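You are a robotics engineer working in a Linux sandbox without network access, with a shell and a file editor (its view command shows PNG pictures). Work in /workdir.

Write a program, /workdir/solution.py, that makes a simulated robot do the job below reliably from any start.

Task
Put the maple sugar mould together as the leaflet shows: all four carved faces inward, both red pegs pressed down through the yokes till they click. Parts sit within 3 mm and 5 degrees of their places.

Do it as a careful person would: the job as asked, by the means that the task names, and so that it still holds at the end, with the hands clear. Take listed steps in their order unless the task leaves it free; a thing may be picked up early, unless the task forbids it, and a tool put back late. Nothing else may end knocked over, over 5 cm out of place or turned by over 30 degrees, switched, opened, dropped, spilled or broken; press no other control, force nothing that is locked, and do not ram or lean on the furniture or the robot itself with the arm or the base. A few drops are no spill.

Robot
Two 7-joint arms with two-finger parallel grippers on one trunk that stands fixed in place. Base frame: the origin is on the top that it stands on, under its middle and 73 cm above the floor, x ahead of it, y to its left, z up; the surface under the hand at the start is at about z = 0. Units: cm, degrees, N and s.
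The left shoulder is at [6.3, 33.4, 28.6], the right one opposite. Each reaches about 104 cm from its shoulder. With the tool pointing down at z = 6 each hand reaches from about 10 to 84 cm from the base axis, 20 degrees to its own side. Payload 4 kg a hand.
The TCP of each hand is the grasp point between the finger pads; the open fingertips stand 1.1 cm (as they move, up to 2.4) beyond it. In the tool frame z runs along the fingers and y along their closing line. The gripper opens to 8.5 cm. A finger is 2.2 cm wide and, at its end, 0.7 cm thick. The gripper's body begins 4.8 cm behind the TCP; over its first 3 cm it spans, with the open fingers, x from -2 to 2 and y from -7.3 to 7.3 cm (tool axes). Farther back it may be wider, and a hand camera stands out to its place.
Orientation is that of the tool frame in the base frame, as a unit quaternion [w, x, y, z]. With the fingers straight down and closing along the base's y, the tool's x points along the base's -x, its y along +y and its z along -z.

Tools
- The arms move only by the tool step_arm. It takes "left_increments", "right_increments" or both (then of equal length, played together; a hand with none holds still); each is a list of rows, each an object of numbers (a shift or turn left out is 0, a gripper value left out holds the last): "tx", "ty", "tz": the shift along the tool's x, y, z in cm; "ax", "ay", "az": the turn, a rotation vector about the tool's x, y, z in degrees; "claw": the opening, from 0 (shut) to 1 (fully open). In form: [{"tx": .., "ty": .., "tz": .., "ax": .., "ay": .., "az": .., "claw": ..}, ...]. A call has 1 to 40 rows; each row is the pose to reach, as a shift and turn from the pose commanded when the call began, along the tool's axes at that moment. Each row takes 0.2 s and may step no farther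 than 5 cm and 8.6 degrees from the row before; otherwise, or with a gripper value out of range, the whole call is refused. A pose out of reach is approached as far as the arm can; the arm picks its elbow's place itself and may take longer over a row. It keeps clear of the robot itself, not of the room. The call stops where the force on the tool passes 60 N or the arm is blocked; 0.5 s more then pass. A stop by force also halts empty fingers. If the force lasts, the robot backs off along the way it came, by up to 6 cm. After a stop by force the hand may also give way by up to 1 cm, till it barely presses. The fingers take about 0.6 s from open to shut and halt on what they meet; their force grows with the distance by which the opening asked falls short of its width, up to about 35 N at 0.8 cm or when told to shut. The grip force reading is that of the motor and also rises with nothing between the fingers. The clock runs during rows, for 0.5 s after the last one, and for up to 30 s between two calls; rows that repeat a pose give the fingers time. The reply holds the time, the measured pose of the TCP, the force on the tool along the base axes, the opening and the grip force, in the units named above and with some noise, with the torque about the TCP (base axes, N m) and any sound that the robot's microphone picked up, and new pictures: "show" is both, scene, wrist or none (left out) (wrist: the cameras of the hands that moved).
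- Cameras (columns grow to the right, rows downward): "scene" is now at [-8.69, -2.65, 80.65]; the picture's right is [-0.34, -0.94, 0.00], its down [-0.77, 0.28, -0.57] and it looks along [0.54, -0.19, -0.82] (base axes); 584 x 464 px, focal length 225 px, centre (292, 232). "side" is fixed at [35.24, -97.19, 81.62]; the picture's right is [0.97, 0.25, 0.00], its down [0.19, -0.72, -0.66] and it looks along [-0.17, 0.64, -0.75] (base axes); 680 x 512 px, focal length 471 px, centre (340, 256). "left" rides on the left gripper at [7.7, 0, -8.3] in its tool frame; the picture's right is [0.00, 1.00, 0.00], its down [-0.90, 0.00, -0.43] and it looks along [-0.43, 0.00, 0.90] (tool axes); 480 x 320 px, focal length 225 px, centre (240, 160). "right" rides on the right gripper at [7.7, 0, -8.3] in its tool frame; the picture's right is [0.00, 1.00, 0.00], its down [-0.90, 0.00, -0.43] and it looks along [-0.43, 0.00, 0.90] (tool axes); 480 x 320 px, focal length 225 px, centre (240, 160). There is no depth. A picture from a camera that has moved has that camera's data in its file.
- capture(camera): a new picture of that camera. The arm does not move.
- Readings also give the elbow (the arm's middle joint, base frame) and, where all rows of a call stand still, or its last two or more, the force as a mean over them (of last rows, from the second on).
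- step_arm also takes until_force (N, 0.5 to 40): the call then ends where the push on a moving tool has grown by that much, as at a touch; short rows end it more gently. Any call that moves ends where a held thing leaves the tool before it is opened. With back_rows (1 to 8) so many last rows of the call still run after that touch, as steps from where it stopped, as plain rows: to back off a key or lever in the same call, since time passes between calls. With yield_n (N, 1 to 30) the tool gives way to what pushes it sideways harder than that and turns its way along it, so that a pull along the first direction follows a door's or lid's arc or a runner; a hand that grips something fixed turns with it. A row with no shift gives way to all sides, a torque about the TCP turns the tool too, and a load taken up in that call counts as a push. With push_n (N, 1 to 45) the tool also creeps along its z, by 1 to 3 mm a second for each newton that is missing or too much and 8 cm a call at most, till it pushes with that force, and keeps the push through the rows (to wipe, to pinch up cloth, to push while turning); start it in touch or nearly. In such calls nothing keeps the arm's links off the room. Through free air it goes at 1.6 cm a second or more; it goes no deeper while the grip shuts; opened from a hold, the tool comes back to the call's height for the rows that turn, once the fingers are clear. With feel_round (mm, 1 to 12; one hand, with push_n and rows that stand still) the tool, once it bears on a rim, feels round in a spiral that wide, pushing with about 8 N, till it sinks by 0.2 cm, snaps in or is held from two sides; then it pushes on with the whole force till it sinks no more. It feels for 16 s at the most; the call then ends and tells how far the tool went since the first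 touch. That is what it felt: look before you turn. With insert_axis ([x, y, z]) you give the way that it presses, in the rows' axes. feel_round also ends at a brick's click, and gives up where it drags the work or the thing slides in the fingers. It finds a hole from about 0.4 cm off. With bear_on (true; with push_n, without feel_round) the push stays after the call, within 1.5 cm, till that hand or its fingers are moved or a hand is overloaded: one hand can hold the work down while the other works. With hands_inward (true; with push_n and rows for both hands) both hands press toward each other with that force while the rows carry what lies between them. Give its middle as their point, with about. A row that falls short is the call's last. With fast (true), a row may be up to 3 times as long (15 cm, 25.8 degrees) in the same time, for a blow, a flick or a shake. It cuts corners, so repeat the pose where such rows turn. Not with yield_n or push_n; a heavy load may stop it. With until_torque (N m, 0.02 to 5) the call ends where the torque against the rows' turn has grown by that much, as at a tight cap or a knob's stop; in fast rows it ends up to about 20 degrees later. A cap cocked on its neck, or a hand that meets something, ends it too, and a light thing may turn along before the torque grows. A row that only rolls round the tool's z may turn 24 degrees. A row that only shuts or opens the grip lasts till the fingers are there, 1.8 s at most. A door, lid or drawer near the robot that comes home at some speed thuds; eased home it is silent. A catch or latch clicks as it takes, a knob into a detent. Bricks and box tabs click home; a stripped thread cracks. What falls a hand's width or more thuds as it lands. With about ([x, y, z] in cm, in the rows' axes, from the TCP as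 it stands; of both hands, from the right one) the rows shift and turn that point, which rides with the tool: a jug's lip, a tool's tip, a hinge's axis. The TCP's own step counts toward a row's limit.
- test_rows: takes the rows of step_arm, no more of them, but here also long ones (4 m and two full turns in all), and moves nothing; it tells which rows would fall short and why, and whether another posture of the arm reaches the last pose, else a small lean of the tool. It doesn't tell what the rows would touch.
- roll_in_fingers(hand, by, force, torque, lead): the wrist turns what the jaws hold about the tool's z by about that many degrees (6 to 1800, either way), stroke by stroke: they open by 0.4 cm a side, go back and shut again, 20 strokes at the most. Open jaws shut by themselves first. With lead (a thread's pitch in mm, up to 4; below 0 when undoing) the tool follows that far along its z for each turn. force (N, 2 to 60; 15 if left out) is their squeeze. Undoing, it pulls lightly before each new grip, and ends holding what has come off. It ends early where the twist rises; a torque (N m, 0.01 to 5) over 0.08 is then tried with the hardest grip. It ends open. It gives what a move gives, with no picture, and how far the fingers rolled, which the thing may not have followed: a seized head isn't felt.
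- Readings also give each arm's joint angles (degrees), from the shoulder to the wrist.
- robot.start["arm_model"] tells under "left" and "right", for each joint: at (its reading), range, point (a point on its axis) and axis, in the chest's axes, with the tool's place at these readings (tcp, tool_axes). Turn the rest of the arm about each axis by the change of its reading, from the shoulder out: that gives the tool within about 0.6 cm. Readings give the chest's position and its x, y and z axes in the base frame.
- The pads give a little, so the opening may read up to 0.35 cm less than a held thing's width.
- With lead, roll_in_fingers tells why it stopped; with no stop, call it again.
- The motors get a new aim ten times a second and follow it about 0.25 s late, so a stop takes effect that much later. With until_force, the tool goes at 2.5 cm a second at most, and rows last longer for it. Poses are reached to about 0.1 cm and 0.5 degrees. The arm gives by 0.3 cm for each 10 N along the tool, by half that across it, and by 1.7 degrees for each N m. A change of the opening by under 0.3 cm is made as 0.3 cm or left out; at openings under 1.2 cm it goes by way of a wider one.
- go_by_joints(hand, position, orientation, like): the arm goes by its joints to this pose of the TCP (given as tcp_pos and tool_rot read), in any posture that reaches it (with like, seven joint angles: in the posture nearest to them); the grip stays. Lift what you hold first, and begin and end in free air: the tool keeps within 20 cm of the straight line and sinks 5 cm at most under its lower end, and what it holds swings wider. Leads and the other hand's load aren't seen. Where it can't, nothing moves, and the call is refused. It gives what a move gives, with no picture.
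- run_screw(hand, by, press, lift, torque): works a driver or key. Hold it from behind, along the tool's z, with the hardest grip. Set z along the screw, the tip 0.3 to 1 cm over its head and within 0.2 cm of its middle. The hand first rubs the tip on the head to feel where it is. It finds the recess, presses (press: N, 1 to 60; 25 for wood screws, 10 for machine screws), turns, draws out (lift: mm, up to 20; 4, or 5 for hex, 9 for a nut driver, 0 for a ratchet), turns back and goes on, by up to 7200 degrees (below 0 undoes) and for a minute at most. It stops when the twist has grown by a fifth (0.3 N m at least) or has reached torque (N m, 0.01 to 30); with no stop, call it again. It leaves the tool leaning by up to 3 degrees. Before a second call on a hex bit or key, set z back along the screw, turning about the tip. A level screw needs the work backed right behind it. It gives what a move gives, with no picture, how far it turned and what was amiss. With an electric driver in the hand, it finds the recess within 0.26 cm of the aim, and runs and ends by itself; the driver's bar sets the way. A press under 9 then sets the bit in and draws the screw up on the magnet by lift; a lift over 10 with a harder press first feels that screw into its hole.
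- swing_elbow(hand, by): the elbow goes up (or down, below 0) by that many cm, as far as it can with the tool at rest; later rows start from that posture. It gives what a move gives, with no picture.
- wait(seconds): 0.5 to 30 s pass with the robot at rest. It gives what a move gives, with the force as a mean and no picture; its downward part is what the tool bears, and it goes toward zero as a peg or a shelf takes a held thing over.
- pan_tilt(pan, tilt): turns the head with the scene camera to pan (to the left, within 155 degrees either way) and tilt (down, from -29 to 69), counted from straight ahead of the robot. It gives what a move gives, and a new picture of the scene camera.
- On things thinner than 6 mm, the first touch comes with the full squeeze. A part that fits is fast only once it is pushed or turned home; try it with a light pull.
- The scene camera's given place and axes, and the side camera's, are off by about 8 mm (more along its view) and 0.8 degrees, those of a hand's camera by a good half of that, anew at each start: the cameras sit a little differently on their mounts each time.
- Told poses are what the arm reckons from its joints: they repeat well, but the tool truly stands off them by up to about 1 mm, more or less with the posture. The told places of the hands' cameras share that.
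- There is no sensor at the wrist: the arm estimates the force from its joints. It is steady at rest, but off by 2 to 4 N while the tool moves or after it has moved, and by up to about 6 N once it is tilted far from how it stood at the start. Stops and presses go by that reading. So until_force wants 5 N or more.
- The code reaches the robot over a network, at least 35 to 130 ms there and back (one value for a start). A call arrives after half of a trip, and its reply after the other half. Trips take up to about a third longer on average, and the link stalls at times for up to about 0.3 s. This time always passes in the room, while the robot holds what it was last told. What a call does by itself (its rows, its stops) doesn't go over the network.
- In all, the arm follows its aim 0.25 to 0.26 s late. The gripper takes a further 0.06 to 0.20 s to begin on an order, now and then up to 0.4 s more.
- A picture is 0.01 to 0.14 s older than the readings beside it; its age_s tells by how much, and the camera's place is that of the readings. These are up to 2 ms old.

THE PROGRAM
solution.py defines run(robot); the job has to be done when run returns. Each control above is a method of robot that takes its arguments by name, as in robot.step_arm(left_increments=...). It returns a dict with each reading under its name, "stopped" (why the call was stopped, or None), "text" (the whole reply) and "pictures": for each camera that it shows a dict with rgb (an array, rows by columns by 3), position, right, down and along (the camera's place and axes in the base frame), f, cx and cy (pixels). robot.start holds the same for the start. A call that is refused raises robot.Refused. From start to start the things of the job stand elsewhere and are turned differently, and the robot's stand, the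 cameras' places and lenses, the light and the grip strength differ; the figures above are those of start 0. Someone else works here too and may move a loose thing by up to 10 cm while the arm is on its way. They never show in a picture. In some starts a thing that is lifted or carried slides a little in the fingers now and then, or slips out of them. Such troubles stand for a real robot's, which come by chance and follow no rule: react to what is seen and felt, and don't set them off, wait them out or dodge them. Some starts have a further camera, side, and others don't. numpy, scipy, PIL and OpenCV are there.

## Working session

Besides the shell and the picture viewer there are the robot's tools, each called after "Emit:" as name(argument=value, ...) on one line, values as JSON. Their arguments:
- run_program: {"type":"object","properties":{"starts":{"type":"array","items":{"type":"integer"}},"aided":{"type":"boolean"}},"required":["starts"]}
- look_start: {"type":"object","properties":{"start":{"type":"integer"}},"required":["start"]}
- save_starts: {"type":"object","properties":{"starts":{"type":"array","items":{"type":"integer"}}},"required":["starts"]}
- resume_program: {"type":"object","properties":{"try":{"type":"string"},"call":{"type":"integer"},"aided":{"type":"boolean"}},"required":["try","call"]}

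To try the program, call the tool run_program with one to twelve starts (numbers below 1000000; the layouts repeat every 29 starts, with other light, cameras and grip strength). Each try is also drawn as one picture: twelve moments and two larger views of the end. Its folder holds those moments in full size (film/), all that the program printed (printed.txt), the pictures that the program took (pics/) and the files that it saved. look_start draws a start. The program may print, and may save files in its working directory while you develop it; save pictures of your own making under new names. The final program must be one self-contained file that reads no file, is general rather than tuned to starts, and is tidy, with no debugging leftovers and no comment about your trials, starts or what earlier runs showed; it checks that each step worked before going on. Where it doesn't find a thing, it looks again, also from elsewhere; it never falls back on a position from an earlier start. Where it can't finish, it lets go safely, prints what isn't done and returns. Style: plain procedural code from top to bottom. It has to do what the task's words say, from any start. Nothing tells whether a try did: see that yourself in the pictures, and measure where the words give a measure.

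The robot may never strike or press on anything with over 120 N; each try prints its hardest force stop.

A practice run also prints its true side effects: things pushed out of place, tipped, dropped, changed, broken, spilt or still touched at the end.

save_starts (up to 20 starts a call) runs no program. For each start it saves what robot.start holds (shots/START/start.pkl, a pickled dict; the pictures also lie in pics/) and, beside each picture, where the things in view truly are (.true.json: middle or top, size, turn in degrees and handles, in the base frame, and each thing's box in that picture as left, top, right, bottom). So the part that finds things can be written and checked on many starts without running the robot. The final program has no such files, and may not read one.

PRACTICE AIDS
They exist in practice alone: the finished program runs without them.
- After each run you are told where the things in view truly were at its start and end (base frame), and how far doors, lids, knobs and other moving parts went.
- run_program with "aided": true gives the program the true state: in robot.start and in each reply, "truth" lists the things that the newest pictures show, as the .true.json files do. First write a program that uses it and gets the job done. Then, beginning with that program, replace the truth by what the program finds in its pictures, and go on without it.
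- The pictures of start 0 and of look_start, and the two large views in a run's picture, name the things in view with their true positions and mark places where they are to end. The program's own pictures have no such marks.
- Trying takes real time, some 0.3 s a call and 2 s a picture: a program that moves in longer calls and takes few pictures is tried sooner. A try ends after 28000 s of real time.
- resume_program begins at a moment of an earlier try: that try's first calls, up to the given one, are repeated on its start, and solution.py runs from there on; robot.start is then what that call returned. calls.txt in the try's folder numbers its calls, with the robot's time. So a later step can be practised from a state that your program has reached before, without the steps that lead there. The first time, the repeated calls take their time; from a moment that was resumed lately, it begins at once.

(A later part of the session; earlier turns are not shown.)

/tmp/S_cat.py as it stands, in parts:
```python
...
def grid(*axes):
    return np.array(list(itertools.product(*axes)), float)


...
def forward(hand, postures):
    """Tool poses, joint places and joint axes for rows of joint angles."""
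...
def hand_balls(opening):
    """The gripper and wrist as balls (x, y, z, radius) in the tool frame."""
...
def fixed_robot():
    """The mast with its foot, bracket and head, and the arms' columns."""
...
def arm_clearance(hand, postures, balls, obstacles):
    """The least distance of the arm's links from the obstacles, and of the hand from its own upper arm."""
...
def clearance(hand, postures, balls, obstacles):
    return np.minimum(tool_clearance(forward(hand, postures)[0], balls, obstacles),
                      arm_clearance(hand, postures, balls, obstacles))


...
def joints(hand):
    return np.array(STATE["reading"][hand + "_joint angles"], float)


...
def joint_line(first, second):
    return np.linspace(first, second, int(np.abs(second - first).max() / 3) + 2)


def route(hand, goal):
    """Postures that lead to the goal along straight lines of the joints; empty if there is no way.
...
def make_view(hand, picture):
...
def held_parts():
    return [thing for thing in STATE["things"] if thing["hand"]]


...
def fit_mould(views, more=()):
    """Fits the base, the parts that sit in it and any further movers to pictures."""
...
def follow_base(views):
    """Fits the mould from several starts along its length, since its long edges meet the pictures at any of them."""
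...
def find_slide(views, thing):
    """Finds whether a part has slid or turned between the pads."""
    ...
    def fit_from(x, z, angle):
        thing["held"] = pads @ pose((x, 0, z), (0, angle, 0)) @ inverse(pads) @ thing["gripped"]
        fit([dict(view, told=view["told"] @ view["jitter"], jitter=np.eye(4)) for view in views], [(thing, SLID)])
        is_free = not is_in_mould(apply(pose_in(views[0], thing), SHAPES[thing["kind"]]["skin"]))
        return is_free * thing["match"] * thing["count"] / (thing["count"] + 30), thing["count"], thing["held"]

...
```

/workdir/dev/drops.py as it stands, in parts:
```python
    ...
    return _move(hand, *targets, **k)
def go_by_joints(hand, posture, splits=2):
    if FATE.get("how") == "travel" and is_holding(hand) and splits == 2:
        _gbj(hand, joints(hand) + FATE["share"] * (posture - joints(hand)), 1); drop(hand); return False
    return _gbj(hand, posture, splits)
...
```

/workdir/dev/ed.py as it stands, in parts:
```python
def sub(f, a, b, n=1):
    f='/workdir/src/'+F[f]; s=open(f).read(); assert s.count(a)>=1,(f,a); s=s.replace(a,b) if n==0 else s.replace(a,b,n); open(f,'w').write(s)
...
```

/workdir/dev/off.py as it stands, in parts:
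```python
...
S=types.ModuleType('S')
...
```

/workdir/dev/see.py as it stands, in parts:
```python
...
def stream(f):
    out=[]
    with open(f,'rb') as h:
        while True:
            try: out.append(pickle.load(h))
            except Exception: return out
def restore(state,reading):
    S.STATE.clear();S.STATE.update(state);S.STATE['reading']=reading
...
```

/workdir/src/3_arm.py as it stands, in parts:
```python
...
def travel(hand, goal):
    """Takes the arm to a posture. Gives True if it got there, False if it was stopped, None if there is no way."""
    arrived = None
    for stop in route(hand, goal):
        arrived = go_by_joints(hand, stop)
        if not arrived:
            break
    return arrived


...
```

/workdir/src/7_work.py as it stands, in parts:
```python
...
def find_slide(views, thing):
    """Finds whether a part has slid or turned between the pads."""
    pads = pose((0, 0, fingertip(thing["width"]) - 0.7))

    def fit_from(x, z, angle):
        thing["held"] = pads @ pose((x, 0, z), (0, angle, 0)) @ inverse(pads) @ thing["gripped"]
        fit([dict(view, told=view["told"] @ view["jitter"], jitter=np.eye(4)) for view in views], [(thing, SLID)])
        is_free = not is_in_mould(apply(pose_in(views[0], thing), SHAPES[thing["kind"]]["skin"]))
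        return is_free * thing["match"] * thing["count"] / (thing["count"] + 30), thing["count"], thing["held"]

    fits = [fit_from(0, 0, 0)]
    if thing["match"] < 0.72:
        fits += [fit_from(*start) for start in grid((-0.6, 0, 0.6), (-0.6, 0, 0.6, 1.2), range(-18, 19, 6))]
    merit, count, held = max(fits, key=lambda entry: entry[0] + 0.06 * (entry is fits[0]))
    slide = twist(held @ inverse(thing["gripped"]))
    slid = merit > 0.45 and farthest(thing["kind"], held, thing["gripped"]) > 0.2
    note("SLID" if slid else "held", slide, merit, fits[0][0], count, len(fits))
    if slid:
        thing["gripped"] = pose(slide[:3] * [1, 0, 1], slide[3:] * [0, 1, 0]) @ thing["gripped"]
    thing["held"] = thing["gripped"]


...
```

Emit:
run_program(starts=[122,6,35,64,93,151], aided=true)

```text
start 122: the program ran to its end; ended at 222 s after 92 calls; force stops 0; side effects: none; picture: runs/023_start122/film.png
truly, at the start (base frame, cm): mould base middle [21.6, 23.4, 1.1], turned -90.0 degrees; mould side middle [10.0, 52.7, 3.3], turned -110.0 degrees; mould end middle [17.0, -2.2, 3.9], turned -73.0 degrees; notched yoke middle [30.7, 3.3, 1.5], turned -96.0 degrees; mould side middle [34.0, 48.8, 3.3], turned -90.0 degrees; mould end middle [9.2, -12.8, 3.9], turned -117.0 degrees; notched yoke middle [27.5, -28.6, 1.5], turned 110.0 degrees; locking peg middle [32.8, -16.3, 5.3], turned 89.0 degrees; locking peg middle [32.7, -21.3, 5.3], turned 89.0 degrees; water pitcher middle [46.2, 17.9, 9.5], turned 120.0 degrees; leaflet middle [49.6, 52.1, 13.3], turned -88.0 degrees; plastic tumbler middle [46.0, -9.0, 5.3], turned 90.0 degrees; plastic tumbler middle [49.0, 0.0, 5.3], turned 90.0 degrees; plastic tumbler middle [49.0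, -18.0, 5.3], turned 90.0 degrees; peg block middle [32.8, -18.8, 1.6], turned -91.0 degrees
truly, at the end (base frame, cm): mould base middle [21.6, 23.4, 1.1], turned -90.0 degrees; mould side middle [10.0, 52.7, 3.3], turned -110.0 degrees; mould end middle [17.0, -2.2, 3.9], turned -73.0 degrees; notched yoke middle [30.7, 3.3, 1.5], turned -96.0 degrees; mould side middle [34.0, 48.8, 3.3], turned -90.0 degrees; mould end middle [9.2, -12.8, 3.9], turned -117.0 degrees; notched yoke middle [27.5, -28.6, 1.5], turned 110.0 degrees; locking peg middle [32.8, -16.3, 5.3], turned 89.0 degrees; locking peg middle [32.7, -21.3, 5.3], turned 89.0 degrees; leaflet middle [49.6, 52.1, 13.3], turned -88.0 degrees; water pitcher middle [46.2, 17.9, 9.5], turned 120.0 degrees; apple middle [43.8, -82.7, 3.4], turned 161.0 degrees
variant 0 [[46.2, 17.9, 9.5]]
end 13 [ -11.7    5.2   14.9  106.2    0.3   73.3 -129.6]

start 6: the program ran to its end; ended at 80 s after 29 calls; force stops 0; side effects: table pitcher tipped; table pitcher was pushed out of place; picture: runs/023_start6/film.png
truly, at the start (base frame, cm): mould base middle [21.6, 23.4, 1.1], turned -90.0 degrees; mould side middle [10.0, 52.7, 3.3], turned -110.0 degrees; mould end middle [17.0, -2.2, 3.9], turned -73.0 degrees; notched yoke middle [30.7, 3.3, 1.5], turned -96.0 degrees; mould side middle [34.0, 48.8, 3.3], turned -90.0 degrees; mould end middle [9.2, -12.8, 3.9], turned -117.0 degrees; notched yoke middle [27.5, -28.6, 1.5], turned 110.0 degrees; locking peg middle [32.8, -16.3, 5.3], turned 89.0 degrees; locking peg middle [32.7, -21.3, 5.3], turned 89.0 degrees; leaflet middle [49.6, 52.1, 13.3], turned -88.0 degrees; plastic tumbler middle [46.0, -9.0, 5.3], turned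 90.0 degrees; plastic tumbler middle [49.0, 0.0, 5.3], turned 90.0 degrees; plastic tumbler middle [49.0, -18.0, 5.3], turned 90.0 degrees; water pitcher middle [46.2, 17.9, 9.5], turned 120.0 degrees; peg block middle [32.8, -18.8, 1.6], turned -91.0 degrees
truly, at the end (base frame, cm): mould base middle [21.6, 23.4, 1.1], turned -90.0 degrees; mould side middle [10.0, 52.7, 3.3], turned -110.0 degrees; mould end middle [17.0, -2.2, 3.9], turned -73.0 degrees; notched yoke middle [30.7, 3.3, 1.5], turned -96.0 degrees; mould side middle [34.0, 48.8, 3.3], turned -90.0 degrees; mould end middle [9.2, -12.8, 3.9], turned -117.0 degrees; notched yoke middle [27.5, -28.6, 1.5], turned 110.0 degrees; locking peg middle [32.8, -16.3, 5.3], turned 89.0 degrees; locking peg middle [32.7, -21.3, 5.3], turned 89.0 degrees; leaflet middle [49.6, 52.1, 13.3], turned -88.0 degrees; apple middle [36.4, -82.9, 3.8], turned -128.0 degrees; water pitcher middle [47.9, 10.1, 8.3], turned 134.0 degrees; apple middle [43.8, -82.7, 3.4], turned 161.0 degrees
variant 1 [[46.2, 17.9, 9.5]]
knocked at 3 [ -12.6    5.3   14.   106.     0.3   73.5 -130. ]
end 3 [ -11.1    5.3   15.7  106.1    0.1   73.4 -129.6]

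start 35: the program ran to its end; ended at 224 s after 92 calls; force stops 0; side effects: none; picture: runs/023_start35/film.png
truly, at the start (base frame, cm): mould base middle [21.6, 23.4, 1.1], turned -90.0 degrees; mould side middle [10.0, 52.7, 3.3], turned -110.0 degrees; mould end middle [17.0, -2.2, 3.9], turned -73.0 degrees; notched yoke middle [30.7, 3.3, 1.5], turned -96.0 degrees; mould side middle [34.0, 48.8, 3.3], turned -90.0 degrees; mould end middle [9.2, -12.8, 3.9], turned -117.0 degrees; notched yoke middle [27.5, -28.6, 1.5], turned 110.0 degrees; locking peg middle [32.8, -16.3, 5.3], turned 89.0 degrees; locking peg middle [32.7, -21.3, 5.3], turned 89.0 degrees; water pitcher middle [46.2, 17.9, 9.5], turned 120.0 degrees; plastic tumbler middle [46.0, -9.0, 5.3], turned 90.0 degrees; plastic tumbler middle [49.0, 0.0, 5.3], turned 90.0 degrees; leaflet middle [49.6, 52.1, 13.3], turned -88.0 degrees; plastic tumbler middle [49.0, -18.0, 5.3], turned 90.0 degrees; peg block middle [32.8, -18.8, 1.6], turned -91.0 degrees
truly, at the end (base frame, cm): mould base middle [21.6, 23.4, 1.1], turned -90.0 degrees; mould side middle [10.0, 52.7, 3.3], turned -110.0 degrees; mould end middle [17.0, -2.2, 3.9], turned -73.0 degrees; notched yoke middle [30.7, 3.3, 1.5], turned -96.0 degrees; mould side middle [34.0, 48.8, 3.3], turned -90.0 degrees; mould end middle [9.2, -12.8, 3.9], turned -117.0 degrees; notched yoke middle [27.5, -28.6, 1.5], turned 110.0 degrees; locking peg middle [32.8, -16.3, 5.3], turned 89.0 degrees; locking peg middle [32.7, -21.3, 5.3], turned 89.0 degrees; leaflet middle [49.6, 52.1, 13.3], turned -88.0 degrees; water pitcher middle [46.2, 17.9, 9.5], turned 120.0 degrees; apple middle [36.4, -82.9, 3.8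], turned -128.0 degrees; apple middle [43.8, -82.7, 3.4], turned 161.0 degrees
variant 0 [[46.2, 17.9, 9.5]]
end 13 [ -12.3    5.2   14.3  106.2    0.4   73.2 -129.9]

start 64: the program ran to its end; ended at 198 s after 79 calls; force stops 0; side effects: none; picture: runs/023_start64/film.png
truly, at the start (base frame, cm): mould base middle [21.6, 23.4, 1.1], turned -90.0 degrees; mould side middle [10.1, 52.7, 3.3], turned -110.0 degrees; mould end middle [17.0, -2.2, 3.9], turned -73.0 degrees; notched yoke middle [30.7, 3.3, 1.5], turned -96.0 degrees; mould side middle [34.0, 48.8, 3.3], turned -90.0 degrees; mould end middle [9.2, -12.8, 3.9], turned -117.0 degrees; notched yoke middle [27.5, -28.6, 1.5], turned 110.0 degrees; locking peg middle [32.8, -16.3, 5.3], turned 89.0 degrees; locking peg middle [32.7, -21.3, 5.3], turned 89.0 degrees; plastic tumbler middle [46.0, -9.0, 5.3], turned 90.0 degrees; plastic tumbler middle [49.0, -18.0, 5.3], turned 90.0 degrees; plastic tumbler middle [49.0, 0.0, 5.3], turned 90.0 degrees; water pitcher middle [46.2, 17.9, 9.5], turned 120.0 degrees; leaflet middle [49.6, 52.1, 13.3], turned -88.0 degrees; peg block middle [32.8, -18.8, 1.6], turned -91.0 degrees
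truly, at the end (base frame, cm): mould base middle [21.6, 23.4, 1.1], turned -90.0 degrees; mould side middle [10.1, 52.7, 3.3], turned -110.0 degrees; mould end middle [17.0, -2.2, 3.9], turned -73.0 degrees; notched yoke middle [30.7, 3.3, 1.5], turned -96.0 degrees; mould side middle [34.0, 48.8, 3.3], turned -90.0 degrees; mould end middle [9.2, -12.8, 3.9], turned -117.0 degrees; notched yoke middle [27.5, -28.6, 1.5], turned 110.0 degrees; locking peg middle [32.8, -16.3, 5.3], turned 89.0 degrees; locking peg middle [32.7, -21.3, 5.3], turned 89.0 degrees; leaflet middle [49.6, 52.1, 13.3], turned -88.0 degrees; water pitcher middle [46.2, 17.9, 9.5], turned 120.0 degrees; apple middle [43.7, -82.8, 3.4], turned 161.0 degrees
variant 2 [[46.2, 17.9, 9.5]]
end 13 [ -11.6    5.4   15.1  106.     0.3   73.4 -129.8]

start 93: the program ran to its end; ended at 210 s after 92 calls; force stops 0; side effects: none; picture: runs/023_start93/film.png
truly, at the start (base frame, cm): mould base middle [21.6, 23.4, 1.1], turned -90.0 degrees; mould side middle [10.0, 52.7, 3.3], turned -110.0 degrees; mould end middle [17.0, -2.2, 3.9], turned -73.0 degrees; notched yoke middle [30.7, 3.3, 1.5], turned -96.0 degrees; mould side middle [34.0, 48.8, 3.3], turned -90.0 degrees; mould end middle [9.2, -12.8, 3.9], turned -117.0 degrees; notched yoke middle [27.5, -28.6, 1.5], turned 110.0 degrees; locking peg middle [32.8, -16.3, 5.3], turned 89.0 degrees; locking peg middle [32.7, -21.3, 5.3], turned 89.0 degrees; leaflet middle [49.6, 52.1, 13.3], turned -88.0 degrees; plastic tumbler middle [46.0, -9.0, 5.3], turned 90.0 degrees; plastic tumbler middle [49.0, 0.0, 5.3], turned 90.0 degrees; plastic tumbler middle [49.0, -18.0, 5.3], turned 90.0 degrees; water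 pitcher middle [46.2, 17.9, 9.5], turned 120.0 degrees; peg block middle [32.8, -18.8, 1.6], turned -91.0 degrees
truly, at the end (base frame, cm): mould base middle [21.6, 23.4, 1.1], turned -90.0 degrees; mould side middle [10.0, 52.7, 3.3], turned -110.0 degrees; mould end middle [17.0, -2.2, 3.9], turned -73.0 degrees; notched yoke middle [30.7, 3.3, 1.5], turned -96.0 degrees; mould side middle [34.0, 48.8, 3.3], turned -90.0 degrees; mould end middle [9.2, -12.8, 3.9], turned -117.0 degrees; notched yoke middle [27.5, -28.6, 1.5], turned 110.0 degrees; locking peg middle [32.8, -16.3, 5.3], turned 89.0 degrees; locking peg middle [32.7, -21.3, 5.3], turned 89.0 degrees; leaflet middle [49.6, 52.1, 13.3], turned -88.0 degrees; water pitcher middle [46.2, 17.9, 9.5], turned 120.0 degrees
variant 0 [[46.2, 17.9, 9.5]]
end 13 [ -14.6    5.1   11.9  106.1    0.4   73.2 -129.8]

start 151: the program ran to its end; ended at 52 s after 13 calls; force stops 0; side effects: table pitcher tipped; table pitcher was pushed out of place; picture: runs/023_start151/film.png
truly, at the start (base frame, cm): mould base middle [21.6, 23.4, 1.1], turned -90.0 degrees; mould side middle [10.0, 52.7, 3.3], turned -110.0 degrees; mould end middle [17.0, -2.2, 3.9], turned -73.0 degrees; notched yoke middle [30.7, 3.3, 1.5], turned -96.0 degrees; mould side middle [34.0, 48.8, 3.3], turned -90.0 degrees; mould end middle [9.2, -12.8, 3.9], turned -117.0 degrees; notched yoke middle [27.5, -28.6, 1.5], turned 110.0 degrees; locking peg middle [32.8, -16.3, 5.3], turned 89.0 degrees; locking peg middle [32.7, -21.3, 5.3], turned 89.0 degrees; water pitcher middle [46.2, 17.9, 9.5], turned 120.0 degrees; plastic tumbler middle [46.0, -9.0, 5.3], turned 90.0 degrees; plastic tumbler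 middle [49.0, -18.0, 5.3], turned 90.0 degrees; plastic tumbler middle [49.0, 0.0, 5.3], turned 90.0 degrees; leaflet middle [49.6, 52.1, 13.3], turned -88.0 degrees; peg block middle [32.8, -18.8, 1.6], turned -91.0 degrees
truly, at the end (base frame, cm): mould base middle [21.6, 23.4, 1.1], turned -90.0 degrees; mould side middle [10.0, 52.7, 3.3], turned -110.0 degrees; mould end middle [17.0, -2.2, 3.9], turned -73.0 degrees; notched yoke middle [30.7, 3.3, 1.5], turned -96.0 degrees; mould side middle [34.0, 48.8, 3.3], turned -90.0 degrees; mould end middle [9.2, -12.8, 3.9], turned -117.0 degrees; notched yoke middle [27.5, -28.6, 1.5], turned 110.0 degrees; locking peg middle [32.8, -16.3, 5.3], turned 89.0 degrees; locking peg middle [32.7, -21.3, 5.3], turned 89.0 degrees; leaflet middle [49.6, 52.1, 13.3], turned -88.0 degrees; water pitcher middle [46.4, 9.9, 8.5], turned 163.0 degrees
variant 1 [[46.2, 17.9, 9.5]]
knocked at 0 [ -14.8    5.2   11.6  106.2    0.4   73.2 -130.2]
end 0 [ -13.5    5.2   13.2  106.1    0.3   73.4 -130. ]
```

```bash
cd /workdir; export OMP_NUM_THREADS=1; cat > /tmp/q3.py <<'E'
import sys,re; sys.path.insert(0,'/workdir/dev')
from see import *
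np.set_printoptions(precision=0,suppress=True,linewidth=200)
for f in sorted(glob.glob('/workdir/runs/01[5-9]*/log.txt')):
    L=[l for l in open(f) if 'REFUSED go_by' in l]
    if not L: continue
    R=f[:-8]; P=stream(R+'/pics.pkl'); ST=stream(R+'/states.pkl')
    for l in L:
        n=int(l[1:].split()[0]); a,b=[np.array(x.split(),float) for x in re.findall(r'\[([^\]s]*)\]',l)[-2:]]
        p=[p for p in P if p[0]<n][-1]; nx=[p for p in P if p[0]>n][0]
        restore(ST[n-1],p[3])
        out=[]
        for h in S.HANDS:
            Lq=S.joint_line(a,b); T=S.forward(h,Lq)[0]; x=T[:,:3,3]
            d=x[-1]-x[0]; s=np.clip((x-x[0])@d/(d@d),0,1)
            balls=S.hand_balls(8.5)
            if h==nx[1]: out.append('%s dev %.0f sink %.1f fixed %.1f own %.1f'%(h[0],np.linalg.norm(x-x[0]-s[:,None]*d,axis=1).max(),min(x[0,2],x[-1,2])-x[:,2].min(),S.clearance(h,Lq,balls,S.fixed_robot()).min(),S.arm_clearance(h,Lq,balls,[]).min()))
        print(R[-12:],n,out,a,b)
E
python3 /tmp/q3.py
```

```text
/015_start20 516 ['l dev 2 sink 0.0 fixed 4.9 own 17.9'] [ 60.  31.  -3. 105.  13.  72.  15.] [  85.   44.   13.   87.   32.   95. -142.]
/015_start23 104 ['l dev 2 sink 0.0 fixed 4.8 own 24.8'] [  72.   59.    3.   35.  -14.   77. -127.] [61. 37.  1. 59. 13. 82. -8.]
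s/016_start1 368 ['l dev 44 sink 0.0 fixed 3.9 own 4.8'] [-60. -30.  70. 118.  20.  98.  -6.] [ 85.  21.   4.  86. -25.  75.  94.]
/016_start13 275 ['r dev 10 sink 0.0 fixed 0.4 own 3.9'] [ 39. -57. -83. 126. -14.  83.  78.] [  1. -23. -26. 119. -15.  61. -31.]
/016_start24 571 ['r dev 1 sink 0.0 fixed 4.8 own 13.0'] [ 46.  24.  -8. 116.  26.  59.  35.] [ 100.   48.   39.   93.    3.  100. -144.]
/017_start11 384 ['l dev 2 sink 0.0 fixed 4.8 own 16.3'] [  86.   52.   13.   86.   29.   90. -146.] [ 52.  15. -28. 120.  55.  69.  95.]
/017_start20 411 ['l dev 1 sink 0.4 fixed 4.8 own 12.6'] [ 26.  26.  -2. 116.   3.  68.   1.] [  68.   51.   38.  100.    0.   91. -147.]
/017_start22 299 ['l dev 7 sink 0.0 fixed 4.8 own 28.6'] [ 51.  49.   1.  56. -42.  56.  62.] [  55.   51.   -1.   81. -121.   13.  113.]
/017_start28 334 ['r dev 8 sink 0.0 fixed 4.8 own 25.7'] [  81.  -11.   49.  117.  -77.   39. -102.] [ 70.  51.   0.  54.  -0.  75. 113.]
s/017_start3 301 ['r dev 20 sink 0.0 fixed 6.5 own 16.6'] [ 85.  21.  -4.  92.   6.  65. 119.] [ -35.   -2.    0.  101.    0.   81. -129.]
s/017_start6 193 ['l dev 1 sink 0.0 fixed 5.1 own 7.2'] [ 73.  39.  -1.  81.  11. 104.  13.] [  95.   28.   35.  123.    7.   73. -153.]
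s/017_start8 376 ['r dev 2 sink 0.0 fixed 4.8 own 16.7'] [ 43.  20. -10. 126.  40.  54.  36.] [  76.   52.   24.   82.   14.   99. -145.]
018_start101 426 ['r dev 1 sink 0.0 fixed 5.6 own 11.0'] [ 29.  32.  -2. 118.  18.  73.  12.] [  92.   32.   32.  111.    6.   81. -151.]
018_start102 1290 ['l dev 8 sink 0.2 fixed 5.9 own 19.1'] [ 60.  19.  -8. 102.  53.  86. -54.] [ 43.  29.   2. 101. -27.  71. 138.]Traceback (most recent call last):
  File "/tmp/q3.py", line 10, in <module>
    p=[p for p in P if p[0]<n][-1]; nx=[p for p in P if p[0]>n][0]
                                       ~~~~~~~~~~~~~~~~~~~~~~~~^^^
IndexError: list index out of range
```

```bash
cd /workdir/dev; cp -r ../src /tmp/src_ctx9; cat ed.py; python3 - <<'E'
from ed import *
sub(3,'''def go_by_joints(hand, posture, splits=2):''','''def legs(hand, first, second):
    """Cuts up a line of the joints till no piece bulges or sags so far that the robot would seek a way of its own."""
    path = forward(hand, joint_line(first, second))[0][:, :3, 3]
    off = path - np.linspace(path[0], path[-1], len(path))
    if np.linalg.norm(off, axis=1).max() < 11 and off[:, 2].min() > -3:
        return [second]
    return legs(hand, first, (first + second) / 2) + legs(hand, (first + second) / 2, second)


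def go_by_joints(hand, posture, splits=2):''')
sub(3,'''    arrived = None
    for stop in route(hand, goal):
''','''    arrived, stops = None, [joints(hand)] + route(hand, goal)
    for stop in [leg for pair in itertools.pairwise(stops) for leg in legs(hand, *pair)]:
''')
E
cd ..; grep -n "^\[\(29[0-9]\|30[0-9]\|31[0-9]\|32[0-9]\) " runs/019_start122/log.txt | cut -c1-220
```

```text
def sub(f, a, b, n=1):
    f='/workdir/src/'+F[f]; s=open(f).read(); assert s.count(a)>=1,(f,a); s=s.replace(a,b) if n==0 else s.replace(a,b,n); open(f,'w').write(s)
def between(f, a, b, new):
    f='/workdir/src/'+F[f]; s=open(f).read(); i=s.index(a); j=s.index(b,i) if b else len(s); open(f,'w').write(s[:i]+new+s[j:])
F={1:'1_head.py',2:'2_shapes.py',3:'3_arm.py',4:'4_vision.py',5:'5_look.py',6:'6_plan.py',7:'7_work.py'}
115:[290 953s] seated? side [ 0.019 -0.007 -0.032  0.29   0.007  0.186] 0.869 0.867 688.600
116:[290 953s] seated? side [ 0.003  0.027  0.029  0.181 -0.041  0.048] 0.917 0.921 696.500
117:[290 953s] plan end right 0.160 [   0.       0.       7.399 -180.       0.       0.   ] mould [21.495 28.368  2.174 -0.001 -0.082  0.725]
118:[296 986s] refit end [-0.032  0.014 -0.     0.     0.     0.106] 0.950 139.000
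119:[296 986s] around [('end', (0.82), 223), ('end', (0.95), 139), ('yoke', (0.9), 279)]
120:[298 990s] refit end [-0.001 -0.015 -0.001  0.002  0.     0.248] 0.822 153.200
121:[300 992s] refit end [-0.047 -0.008  0.     0.002 -0.     0.129] 0.869 132.200
122:[301 994s] picked [-0.081  0.023 -0.05   0.267  0.289  0.033] 1.400
123:[305 1003s] watch 8 105.247
124:[309 1012s] held [ 0.361  0.003  0.742 -0.005  3.345  0.002] 0.353 0.219 197.800 85
125:[309 1012s] mould [((0.86), 570), ((0.82), 479), ((0.93), 500), ((0.18), 184)] [ 0.049 -0.005  0.052 -0.004  0.116 -0.005]
126:[309 1012s] FAILED
127:[312 1017s] seated? side [ 0.03  -0.036  0.002  0.128 -0.001  0.004] 0.831 0.847 594.600
128:[312 1017s] seated? side [ 0.026  0.022 -0.029 -0.216 -0.341 -0.363] 0.936 0.937 508.400
129:[312 1017s] plan end right 0.477 [   0.033   -0.005    7.402 -179.995    0.008    0.636] mould [  21.666   18.354    2.177    0.122   -0.008 -179.191]
130:[315 1039s] watch 13 85.621
131:[318 1046s] held [-0.622 -0.018  0.173  0.018 17.129 -0.044] 0.321 0.179 180.600 85
132:[318 1046s] mould [((0.87), 486), ((0.89), 658), ((0.82), 793), ((0.16), 233)] [ 0.035  0.01  -0.012 -0.014  0.208  0.01 ]
133:[318 1046s] FAILED
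134:[321 1050s] seated? side [ 0.063 -0.014  0.026  0.595 -0.074 -0.203] 0.885 0.877 669.500
135:[321 1050s] seated? side [ 0.007  0.027  0.01  -0.277 -0.03  -0.233] 0.854 0.855 809.100
136:[321 1050s] plan end right 15.504 [   0.046    0.01     7.337 -179.984   -0.016    0.78 ] stage [20. -6.  0.  0.  0. 30.]
137:[323 1069s] STOP go_by_joints stopped (right hand): the held thing left the tool; the commanded pose is now the measured one
138:[323 1069s] SOUND heard: thud
139:[323 1069s] FAILED
```

```bash
cd /workdir; export OMP_NUM_THREADS=1; python3 dev/see.py runs/019_start122 308 309 317 318 -s 1.6 -c 2
```

```text
(no output)
```

View /tmp/a.png

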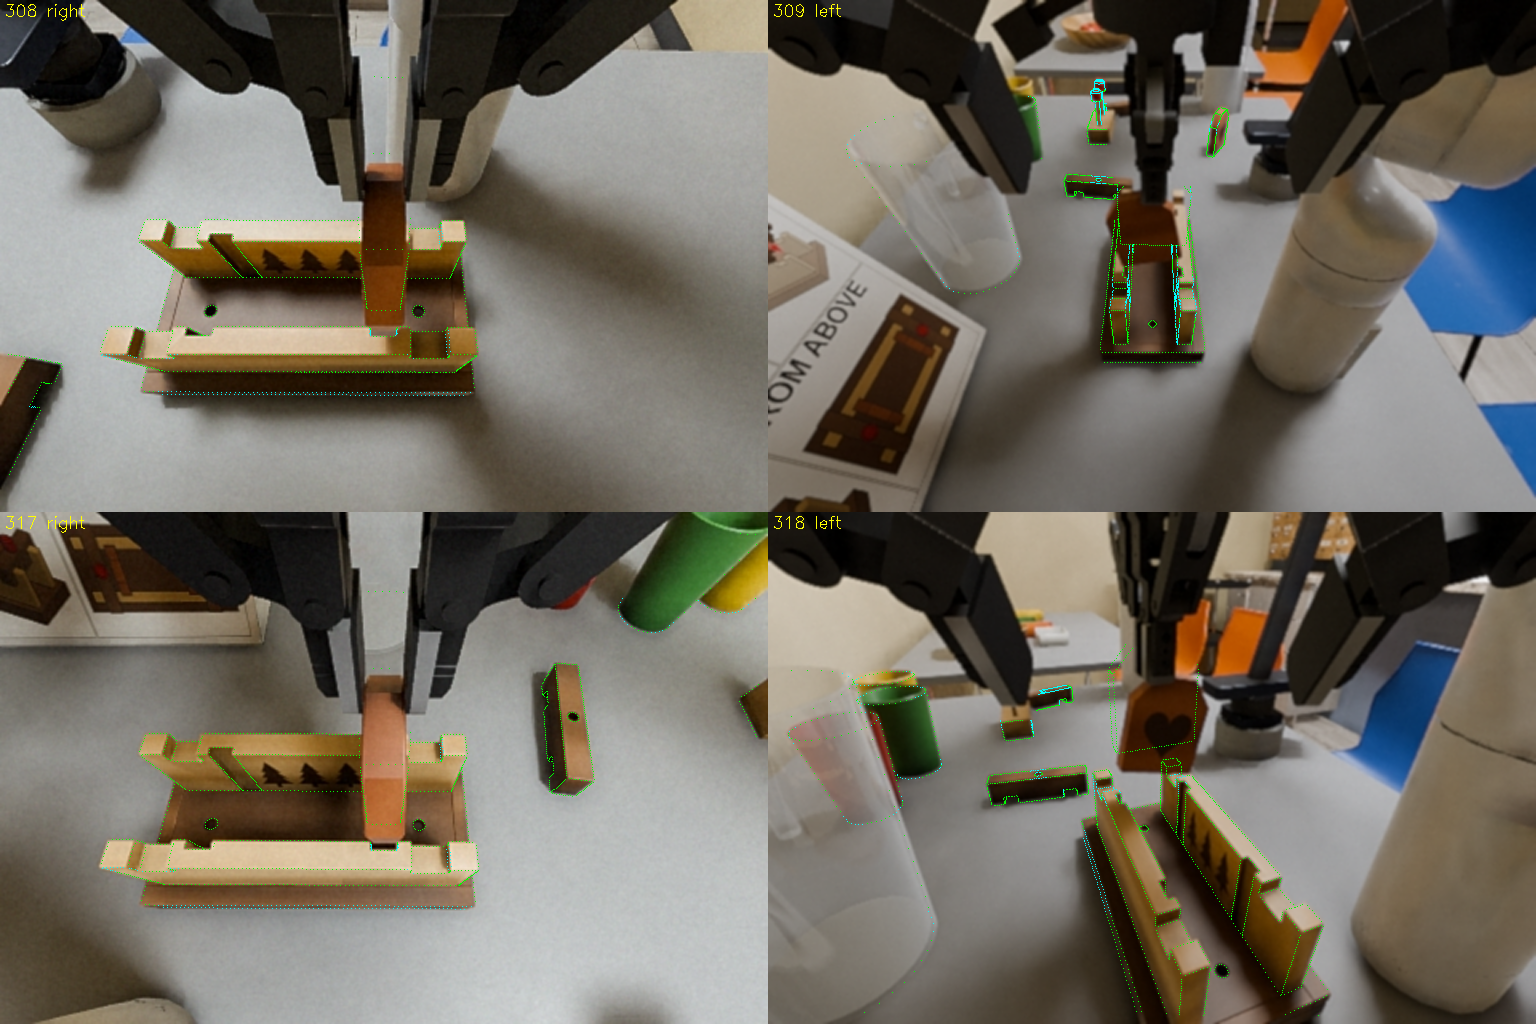

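```bash
cd /workdir/dev; export OMP_NUM_THREADS=1; python3 - <<'E'
from ed import *
sub(7,'''        fits += [fit_from(*start) for start in grid((-0.6, 0, 0.6), (-0.6, 0, 0.6, 1.2), range(-18, 19, 6))]
''','''        fits += [fit_from(*start) for start in grid((-0.6, 0, 0.6), (-0.6, 0, 0.6, 1.2), range(-18, 19, 6))]
    if max(entry[0] for entry in fits) < 0.55:
        fits += [fit_from(*start) for start in grid((-1.2, -0.4, 0.4, 1.2), (0, 0.8, 1.6, 2.4), range(-32, 33, 8))]
''')
E
cat > /tmp/q4.py <<'E'
import sys,re,os; os.environ['V']='1'; sys.path.insert(0,'/workdir/dev')
from see import *
R='/workdir/runs/'+sys.argv[1]
P=stream(R+'/pics.pkl'); ST=stream(R+'/states.pkl'); pc={p[0]:p for p in P}
for c in map(int,sys.argv[2:]):
    a,b=pc[c-1],pc[c]
    restore(a[4],a[3]); v0=S.make_view(a[1],a[2]); restore(b[4],b[3]); v1=dict(S.make_view(b[1],b[2]),partner=v0)
    th=S.held_parts()[0]; t=time.time(); S.follow_base([v0,v1]); S.find_slide([v0,v1],th); print(time.time()-t)
    S.fit_mould([v0,v1],[(th,S.WATCHED)]); print(th['match'])
E
python3 /tmp/q4.py 019_start122 309 318; cd ..; grep -h "held \[\|SLID" runs/01[6-9]*/log.txt | awk '{m=$(NF-3); if (m<0.55) n++; t++} END {print n, t}';  grep  "held \[\|SLID" runs/01[6-9]*/log.txt | awk '{m=$(NF-3); if (m<0.55) print}' | cut -c1-150 | head -70
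```

```text
SLID [  1.684   0.      2.71    0.005 -12.745  -0.023] 0.6486885280072556 0.2189489476008164 202.29999999999995 229
7.592730522155762
0.7240174149830259
SLID [  1.601  -0.024   2.592   0.008 -10.771  -0.043] 0.579815611101935 0.17850778197659586 264.0 229
6.6841371059417725
0.6333333333333333
94 2028
runs/016_start1/log.txt:[298 722s] held [-0.007  0.026  0.048 -0.008 -0.19   0.069] 0.524 0.524 168.900 85
runs/016_start1/log.txt:[301 724s] held [ 0.008  0.028  0.029 -0.011 -0.128  0.067] 0.497 0.497 167.900 85
runs/016_start1/log.txt:[421 975s] SLID [-0.034 -0.026  0.036  0.03   1.354 -0.002] 0.537 0.537 155.000 85
runs/016_start24/log.txt:[145 371s] SLID [ 0.137  0.006  1.108 -0.009 -0.253  0.082] 0.531 0.282 192.700 85
runs/016_start24/log.txt:[674 1618s] SLID [ 0.058  0.023  0.005 -0.02  -1.482 -0.124] 0.548 0.548 106.600 85
runs/016_start27/log.txt:[134 348s] held [-0.088 -0.028  0.069  0.013 -0.019 -0.041] 0.520 0.520 134.700 85
runs/016_start27/log.txt:[300 636s] held [-0.087  0.017  0.104 -0.014  1.038  0.011] 0.468 0.468 163.800 85
runs/016_start27/log.txt:[303 638s] held [-0.072  0.016  0.14  -0.014  1.081  0.012] 0.498 0.498 162.000 85
runs/016_start8/log.txt:[114 319s] held [ 0.015  0.006 -0.102 -0.018  0.271 -0.036] 0.000 0.000 343.500 1
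runs/017_start19/log.txt:[412 1234s] held [ 0.099 -0.011 -0.151  0.01  -0.608  0.003] 0.541 0.541 171.500 85
runs/017_start19/log.txt:[737 1974s] held [ 0.095  0.008 -0.091 -0.013 -0.994  0.044] 0.549 0.549 165.600 85
runs/017_start22/log.txt:[410 1208s] held [ 0.043 -0.021 -0.038  0.004 -0.004  0.069] 0.539 0.539 135.800 85
runs/017_start22/log.txt:[413 1211s] held [ 0.02  -0.02  -0.006  0.002 -0.086  0.066] 0.530 0.530 126.800 85
runs/017_start28/log.txt:[551 1490s] held [ 0.018 -0.04  -0.009  0.03   0.03  -0.143] 0.547 0.547 171.300 85
runs/017_start28/log.txt:[554 1494s] held [ 0.1   -0.035 -0.025  0.026 -0.402 -0.122] 0.548 0.548 173.600 85
runs/017_start28/log.txt:[557 1498s] held [ 0.101 -0.036 -0.054  0.028 -0.266 -0.138] 0.546 0.546 167.900 85
runs/017_start3/log.txt:[73 226s] held [ 0.111  0.046  1.197  0.002 -5.558 -0.071] 0.401 0.285 448.500 85
runs/017_start3/log.txt:[82 260s] SLID [ 0.026  0.005 -0.107 -0.016 -1.017  0.03 ] 0.464 0.464 623.500 85
runs/017_start9/log.txt:[239 693s] held [-0.001  0.022  0.011 -0.019  0.329 -0.046] 0.534 0.534 239.200 85
runs/017_start9/log.txt:[242 697s] held [-0.011  0.016  0.023 -0.001  0.372 -0.037] 0.515 0.515 240.200 85
runs/017_start9/log.txt:[245 700s] held [ 0.012  0.016  0.019 -0.016 -0.03  -0.042] 0.477 0.477 236.200 85
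runs/017_start9/log.txt:[276 772s] SLID [ 0.154  0.006 -0.134  0.005 -0.345  0.024] 0.501 0.501 164.300 85
runs/017_start9/log.txt:[279 775s] held [ 0.014 -0.005 -0.025  0.011  0.709 -0.014] 0.490 0.490 163.200 85
runs/017_start9/log.txt:[282 778s] held [ 0.037  0.005 -0.033  0.01   0.281 -0.001] 0.482 0.482 165.200 85
runs/018_start100/log.txt:[436 1139s] held [-0.082  0.023  0.051 -0.026  0.604  0.08 ] 0.546 0.546 166.500 85
runs/018_start100/log.txt:[439 1142s] held [-0.156  0.013  0.127 -0.018  1.173  0.062] 0.539 0.539 156.000 85
runs/018_start100/log.txt:[442 1144s] held [-0.067  0.022  0.041 -0.027  0.486  0.088] 0.547 0.547 173.500 85
runs/018_start101/log.txt:[464 1304s] SLID [ 0.158  0.008 -0.157 -0.004 -0.009 -0.004] 0.501 0.501 56.400 1
runs/018_start105/log.txt:[182 621s] SLID [-0.701 -0.005  0.692 -0.001 -0.124 -0.045] 0.476 0.332 431.800 85
runs/018_start105/log.txt:[282 829s] held [ 0.133  0.001  0.12   0.01  -0.747  0.063] 0.524 0.524 231.000 85
runs/018_start105/log.txt:[285 832s] SLID [ 0.078  0.006  0.201 -0.015 -0.362  0.048] 0.549 0.549 229.000 85
runs/018_start105/log.txt:[451 1385s] held [ 0.03   0.019 -0.037 -0.02   0.119  0.   ] 0.539 0.539 155.500 85
runs/018_start106/log.txt:[515 1634s] SLID [ 0.161  0.006 -0.151 -0.008 -0.778 -0.011] 0.462 0.462 182.700 85
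runs/018_start106/log.txt:[518 1638s] held [-0.03  -0.     0.045 -0.011  0.122 -0.015] 0.479 0.479 174.800 85
runs/018_start106/log.txt:[521 1641s] held [-0.041 -0.001  0.061 -0.002  0.129 -0.02 ] 0.461 0.461 175.600 85
runs/018_start106/log.txt:[547 1702s] SLID [ 0.148 -0.    -0.208 -0.007 -0.604 -0.024] 0.494 0.494 182.200 85
runs/018_start106/log.txt:[550 1706s] held [ 0.02  -0.002 -0.035 -0.012 -0.12  -0.01 ] 0.520 0.520 173.900 85
runs/018_start106/log.txt:[553 1709s] held [ 0.009 -0.003 -0.021  0.007 -0.133 -0.025] 0.533 0.533 176.700 85
runs/018_start106/log.txt:[956 2923s] held [ 0.093  0.048 -0.073 -0.038 -0.736 -0.011] 0.528 0.528 170.100 85
runs/018_start109/log.txt:[228 573s] held [ 0.05  -0.008 -0.054  0.002  0.005  0.06 ] 0.549 0.549 101.800 85
runs/018_start109/log.txt:[233 581s] SLID [ 0.222  0.002 -0.232  0.     0.52   0.009] 0.493 0.493 64.800 1
runs/018_start109/log.txt:[328 883s] SLID [ 0.124 -0.019 -0.172 -0.001  0.839 -0.052] 0.532 0.532 168.500 85
runs/018_start109/log.txt:[645 1908s] held [-0.097 -0.023  0.169  0.005 -0.792  0.04 ] 0.442 0.442 111.400 85
runs/018_start110/log.txt:[925 2764s] held [-0.125 -0.004  0.163  0.008 -0.348  0.074] 0.446 0.446 243.600 85
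runs/018_start110/log.txt:[948 2836s] held [ 0.038  0.009 -0.1   -0.003  0.487 -0.06 ] 0.508 0.508 245.800 85
runs/018_start110/log.txt:[951 2840s] held [ 0.047  0.022 -0.126  0.002  0.462 -0.066] 0.534 0.534 209.700 85
runs/018_start110/log.txt:[954 2844s] held [ 0.037  0.026 -0.111 -0.001  0.453 -0.066] 0.482 0.482 208.600 85
runs/018_start110/log.txt:[961 2861s] SLID [ 0.167  0.006 -0.028 -0.002 -3.683 -0.011] 0.525 0.316 241.700 85
runs/018_start110/log.txt:[964 2865s] held [ 0.061 -0.012 -0.042  0.002  0.047  0.029] 0.503 0.503 245.900 85
runs/018_start110/log.txt:[967 2869s] held [-0.026  0.007  0.041  0.001 -0.495 -0.001] 0.493 0.493 206.900 85
runs/018_start110/log.txt:[976 2889s] held [-0.004 -0.003 -0.107  0.001  0.891  0.023] 0.434 0.434 227.700 85
runs/018_start110/log.txt:[979 2893s] held [-0.044  0.     0.053  0.003 -0.515  0.013] 0.446 0.446 228.600 85
runs/018_start110/log.txt:[989 2913s] held [ 0.009 -0.015  0.004  0.001 -0.474  0.014] 0.464 0.464 244.900 85
runs/018_start110/log.txt:[992 2916s] held [-0.041 -0.004  0.038  0.002 -0.417  0.006] 0.463 0.463 227.700 85
runs/018_start110/log.txt:[1002 2934s] held [ 0.026 -0.006 -0.016  0.    -0.532  0.002] 0.478 0.478 243.900 85
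runs/018_start110/log.txt:[1005 2938s] held [-0.023  0.01   0.036  0.002 -0.691 -0.009] 0.460 0.460 224.700 85
runs/018_start110/log.txt:[1014 2959s] held [-0.031 -0.015  0.031  0.004 -0.49  -0.012] 0.454 0.454 244.900 85
runs/018_start110/log.txt:[1017 2963s] held [-0.069 -0.001  0.089  0.002 -0.778 -0.001] 0.446 0.446 246.700 85
runs/018_start110/log.txt:[1024 2980s] SLID [ 0.153  0.003 -0.005  0.003 -4.981  0.002] 0.546 0.347 230.400 85
runs/018_start110/log.txt:[1027 2984s] held [ 0.008 -0.017 -0.013 -0.001  0.123  0.025] 0.497 0.497 240.400 85
runs/018_start110/log.txt:[1030 2989s] held [-0.031  0.003  0.035  0.002 -0.103 -0.004] 0.460 0.460 238.400 85
runs/018_start110/log.txt:[1040 3008s] held [-0.002 -0.017  0.001  0.001 -0.092  0.027] 0.459 0.459 238.400 85
runs/018_start110/log.txt:[1043 3013s] held [-0.018  0.005  0.023  0.002 -0.484 -0.024] 0.458 0.458 236.400 85
runs/018_start110/log.txt:[1050 3030s] SLID [ 0.11   0.008  0.042  0.003 -4.855 -0.013] 0.490 0.292 222.200 85
runs/018_start110/log.txt:[1053 3034s] held [ 0.005 -0.008 -0.039  0.001  0.443  0.013] 0.502 0.502 235.200 85
runs/018_start110/log.txt:[1056 3038s] held [ 0.001  0.002 -0.019  0.001  0.124  0.002] 0.461 0.461 232.000 85
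runs/018_start110/log.txt:[1066 3058s] held [ 0.055 -0.014 -0.052  0.001 -0.269  0.   ] 0.462 0.462 230.200 85
runs/018_start110/log.txt:[1069 3063s] held [ 0.051  0.007 -0.036  0.002 -0.551 -0.009] 0.467 0.467 204.100 85
runs/018_start110/log.txt:[1078 3083s] held [ 0.069 -0.007 -0.063  0.003 -0.363 -0.007] 0.473 0.473 212.100 85
runs/018_start110/log.txt:[1081 3087s] held [ 0.063  0.003 -0.046  0.004 -0.816  0.001] 0.431 0.431 207.200 85
```

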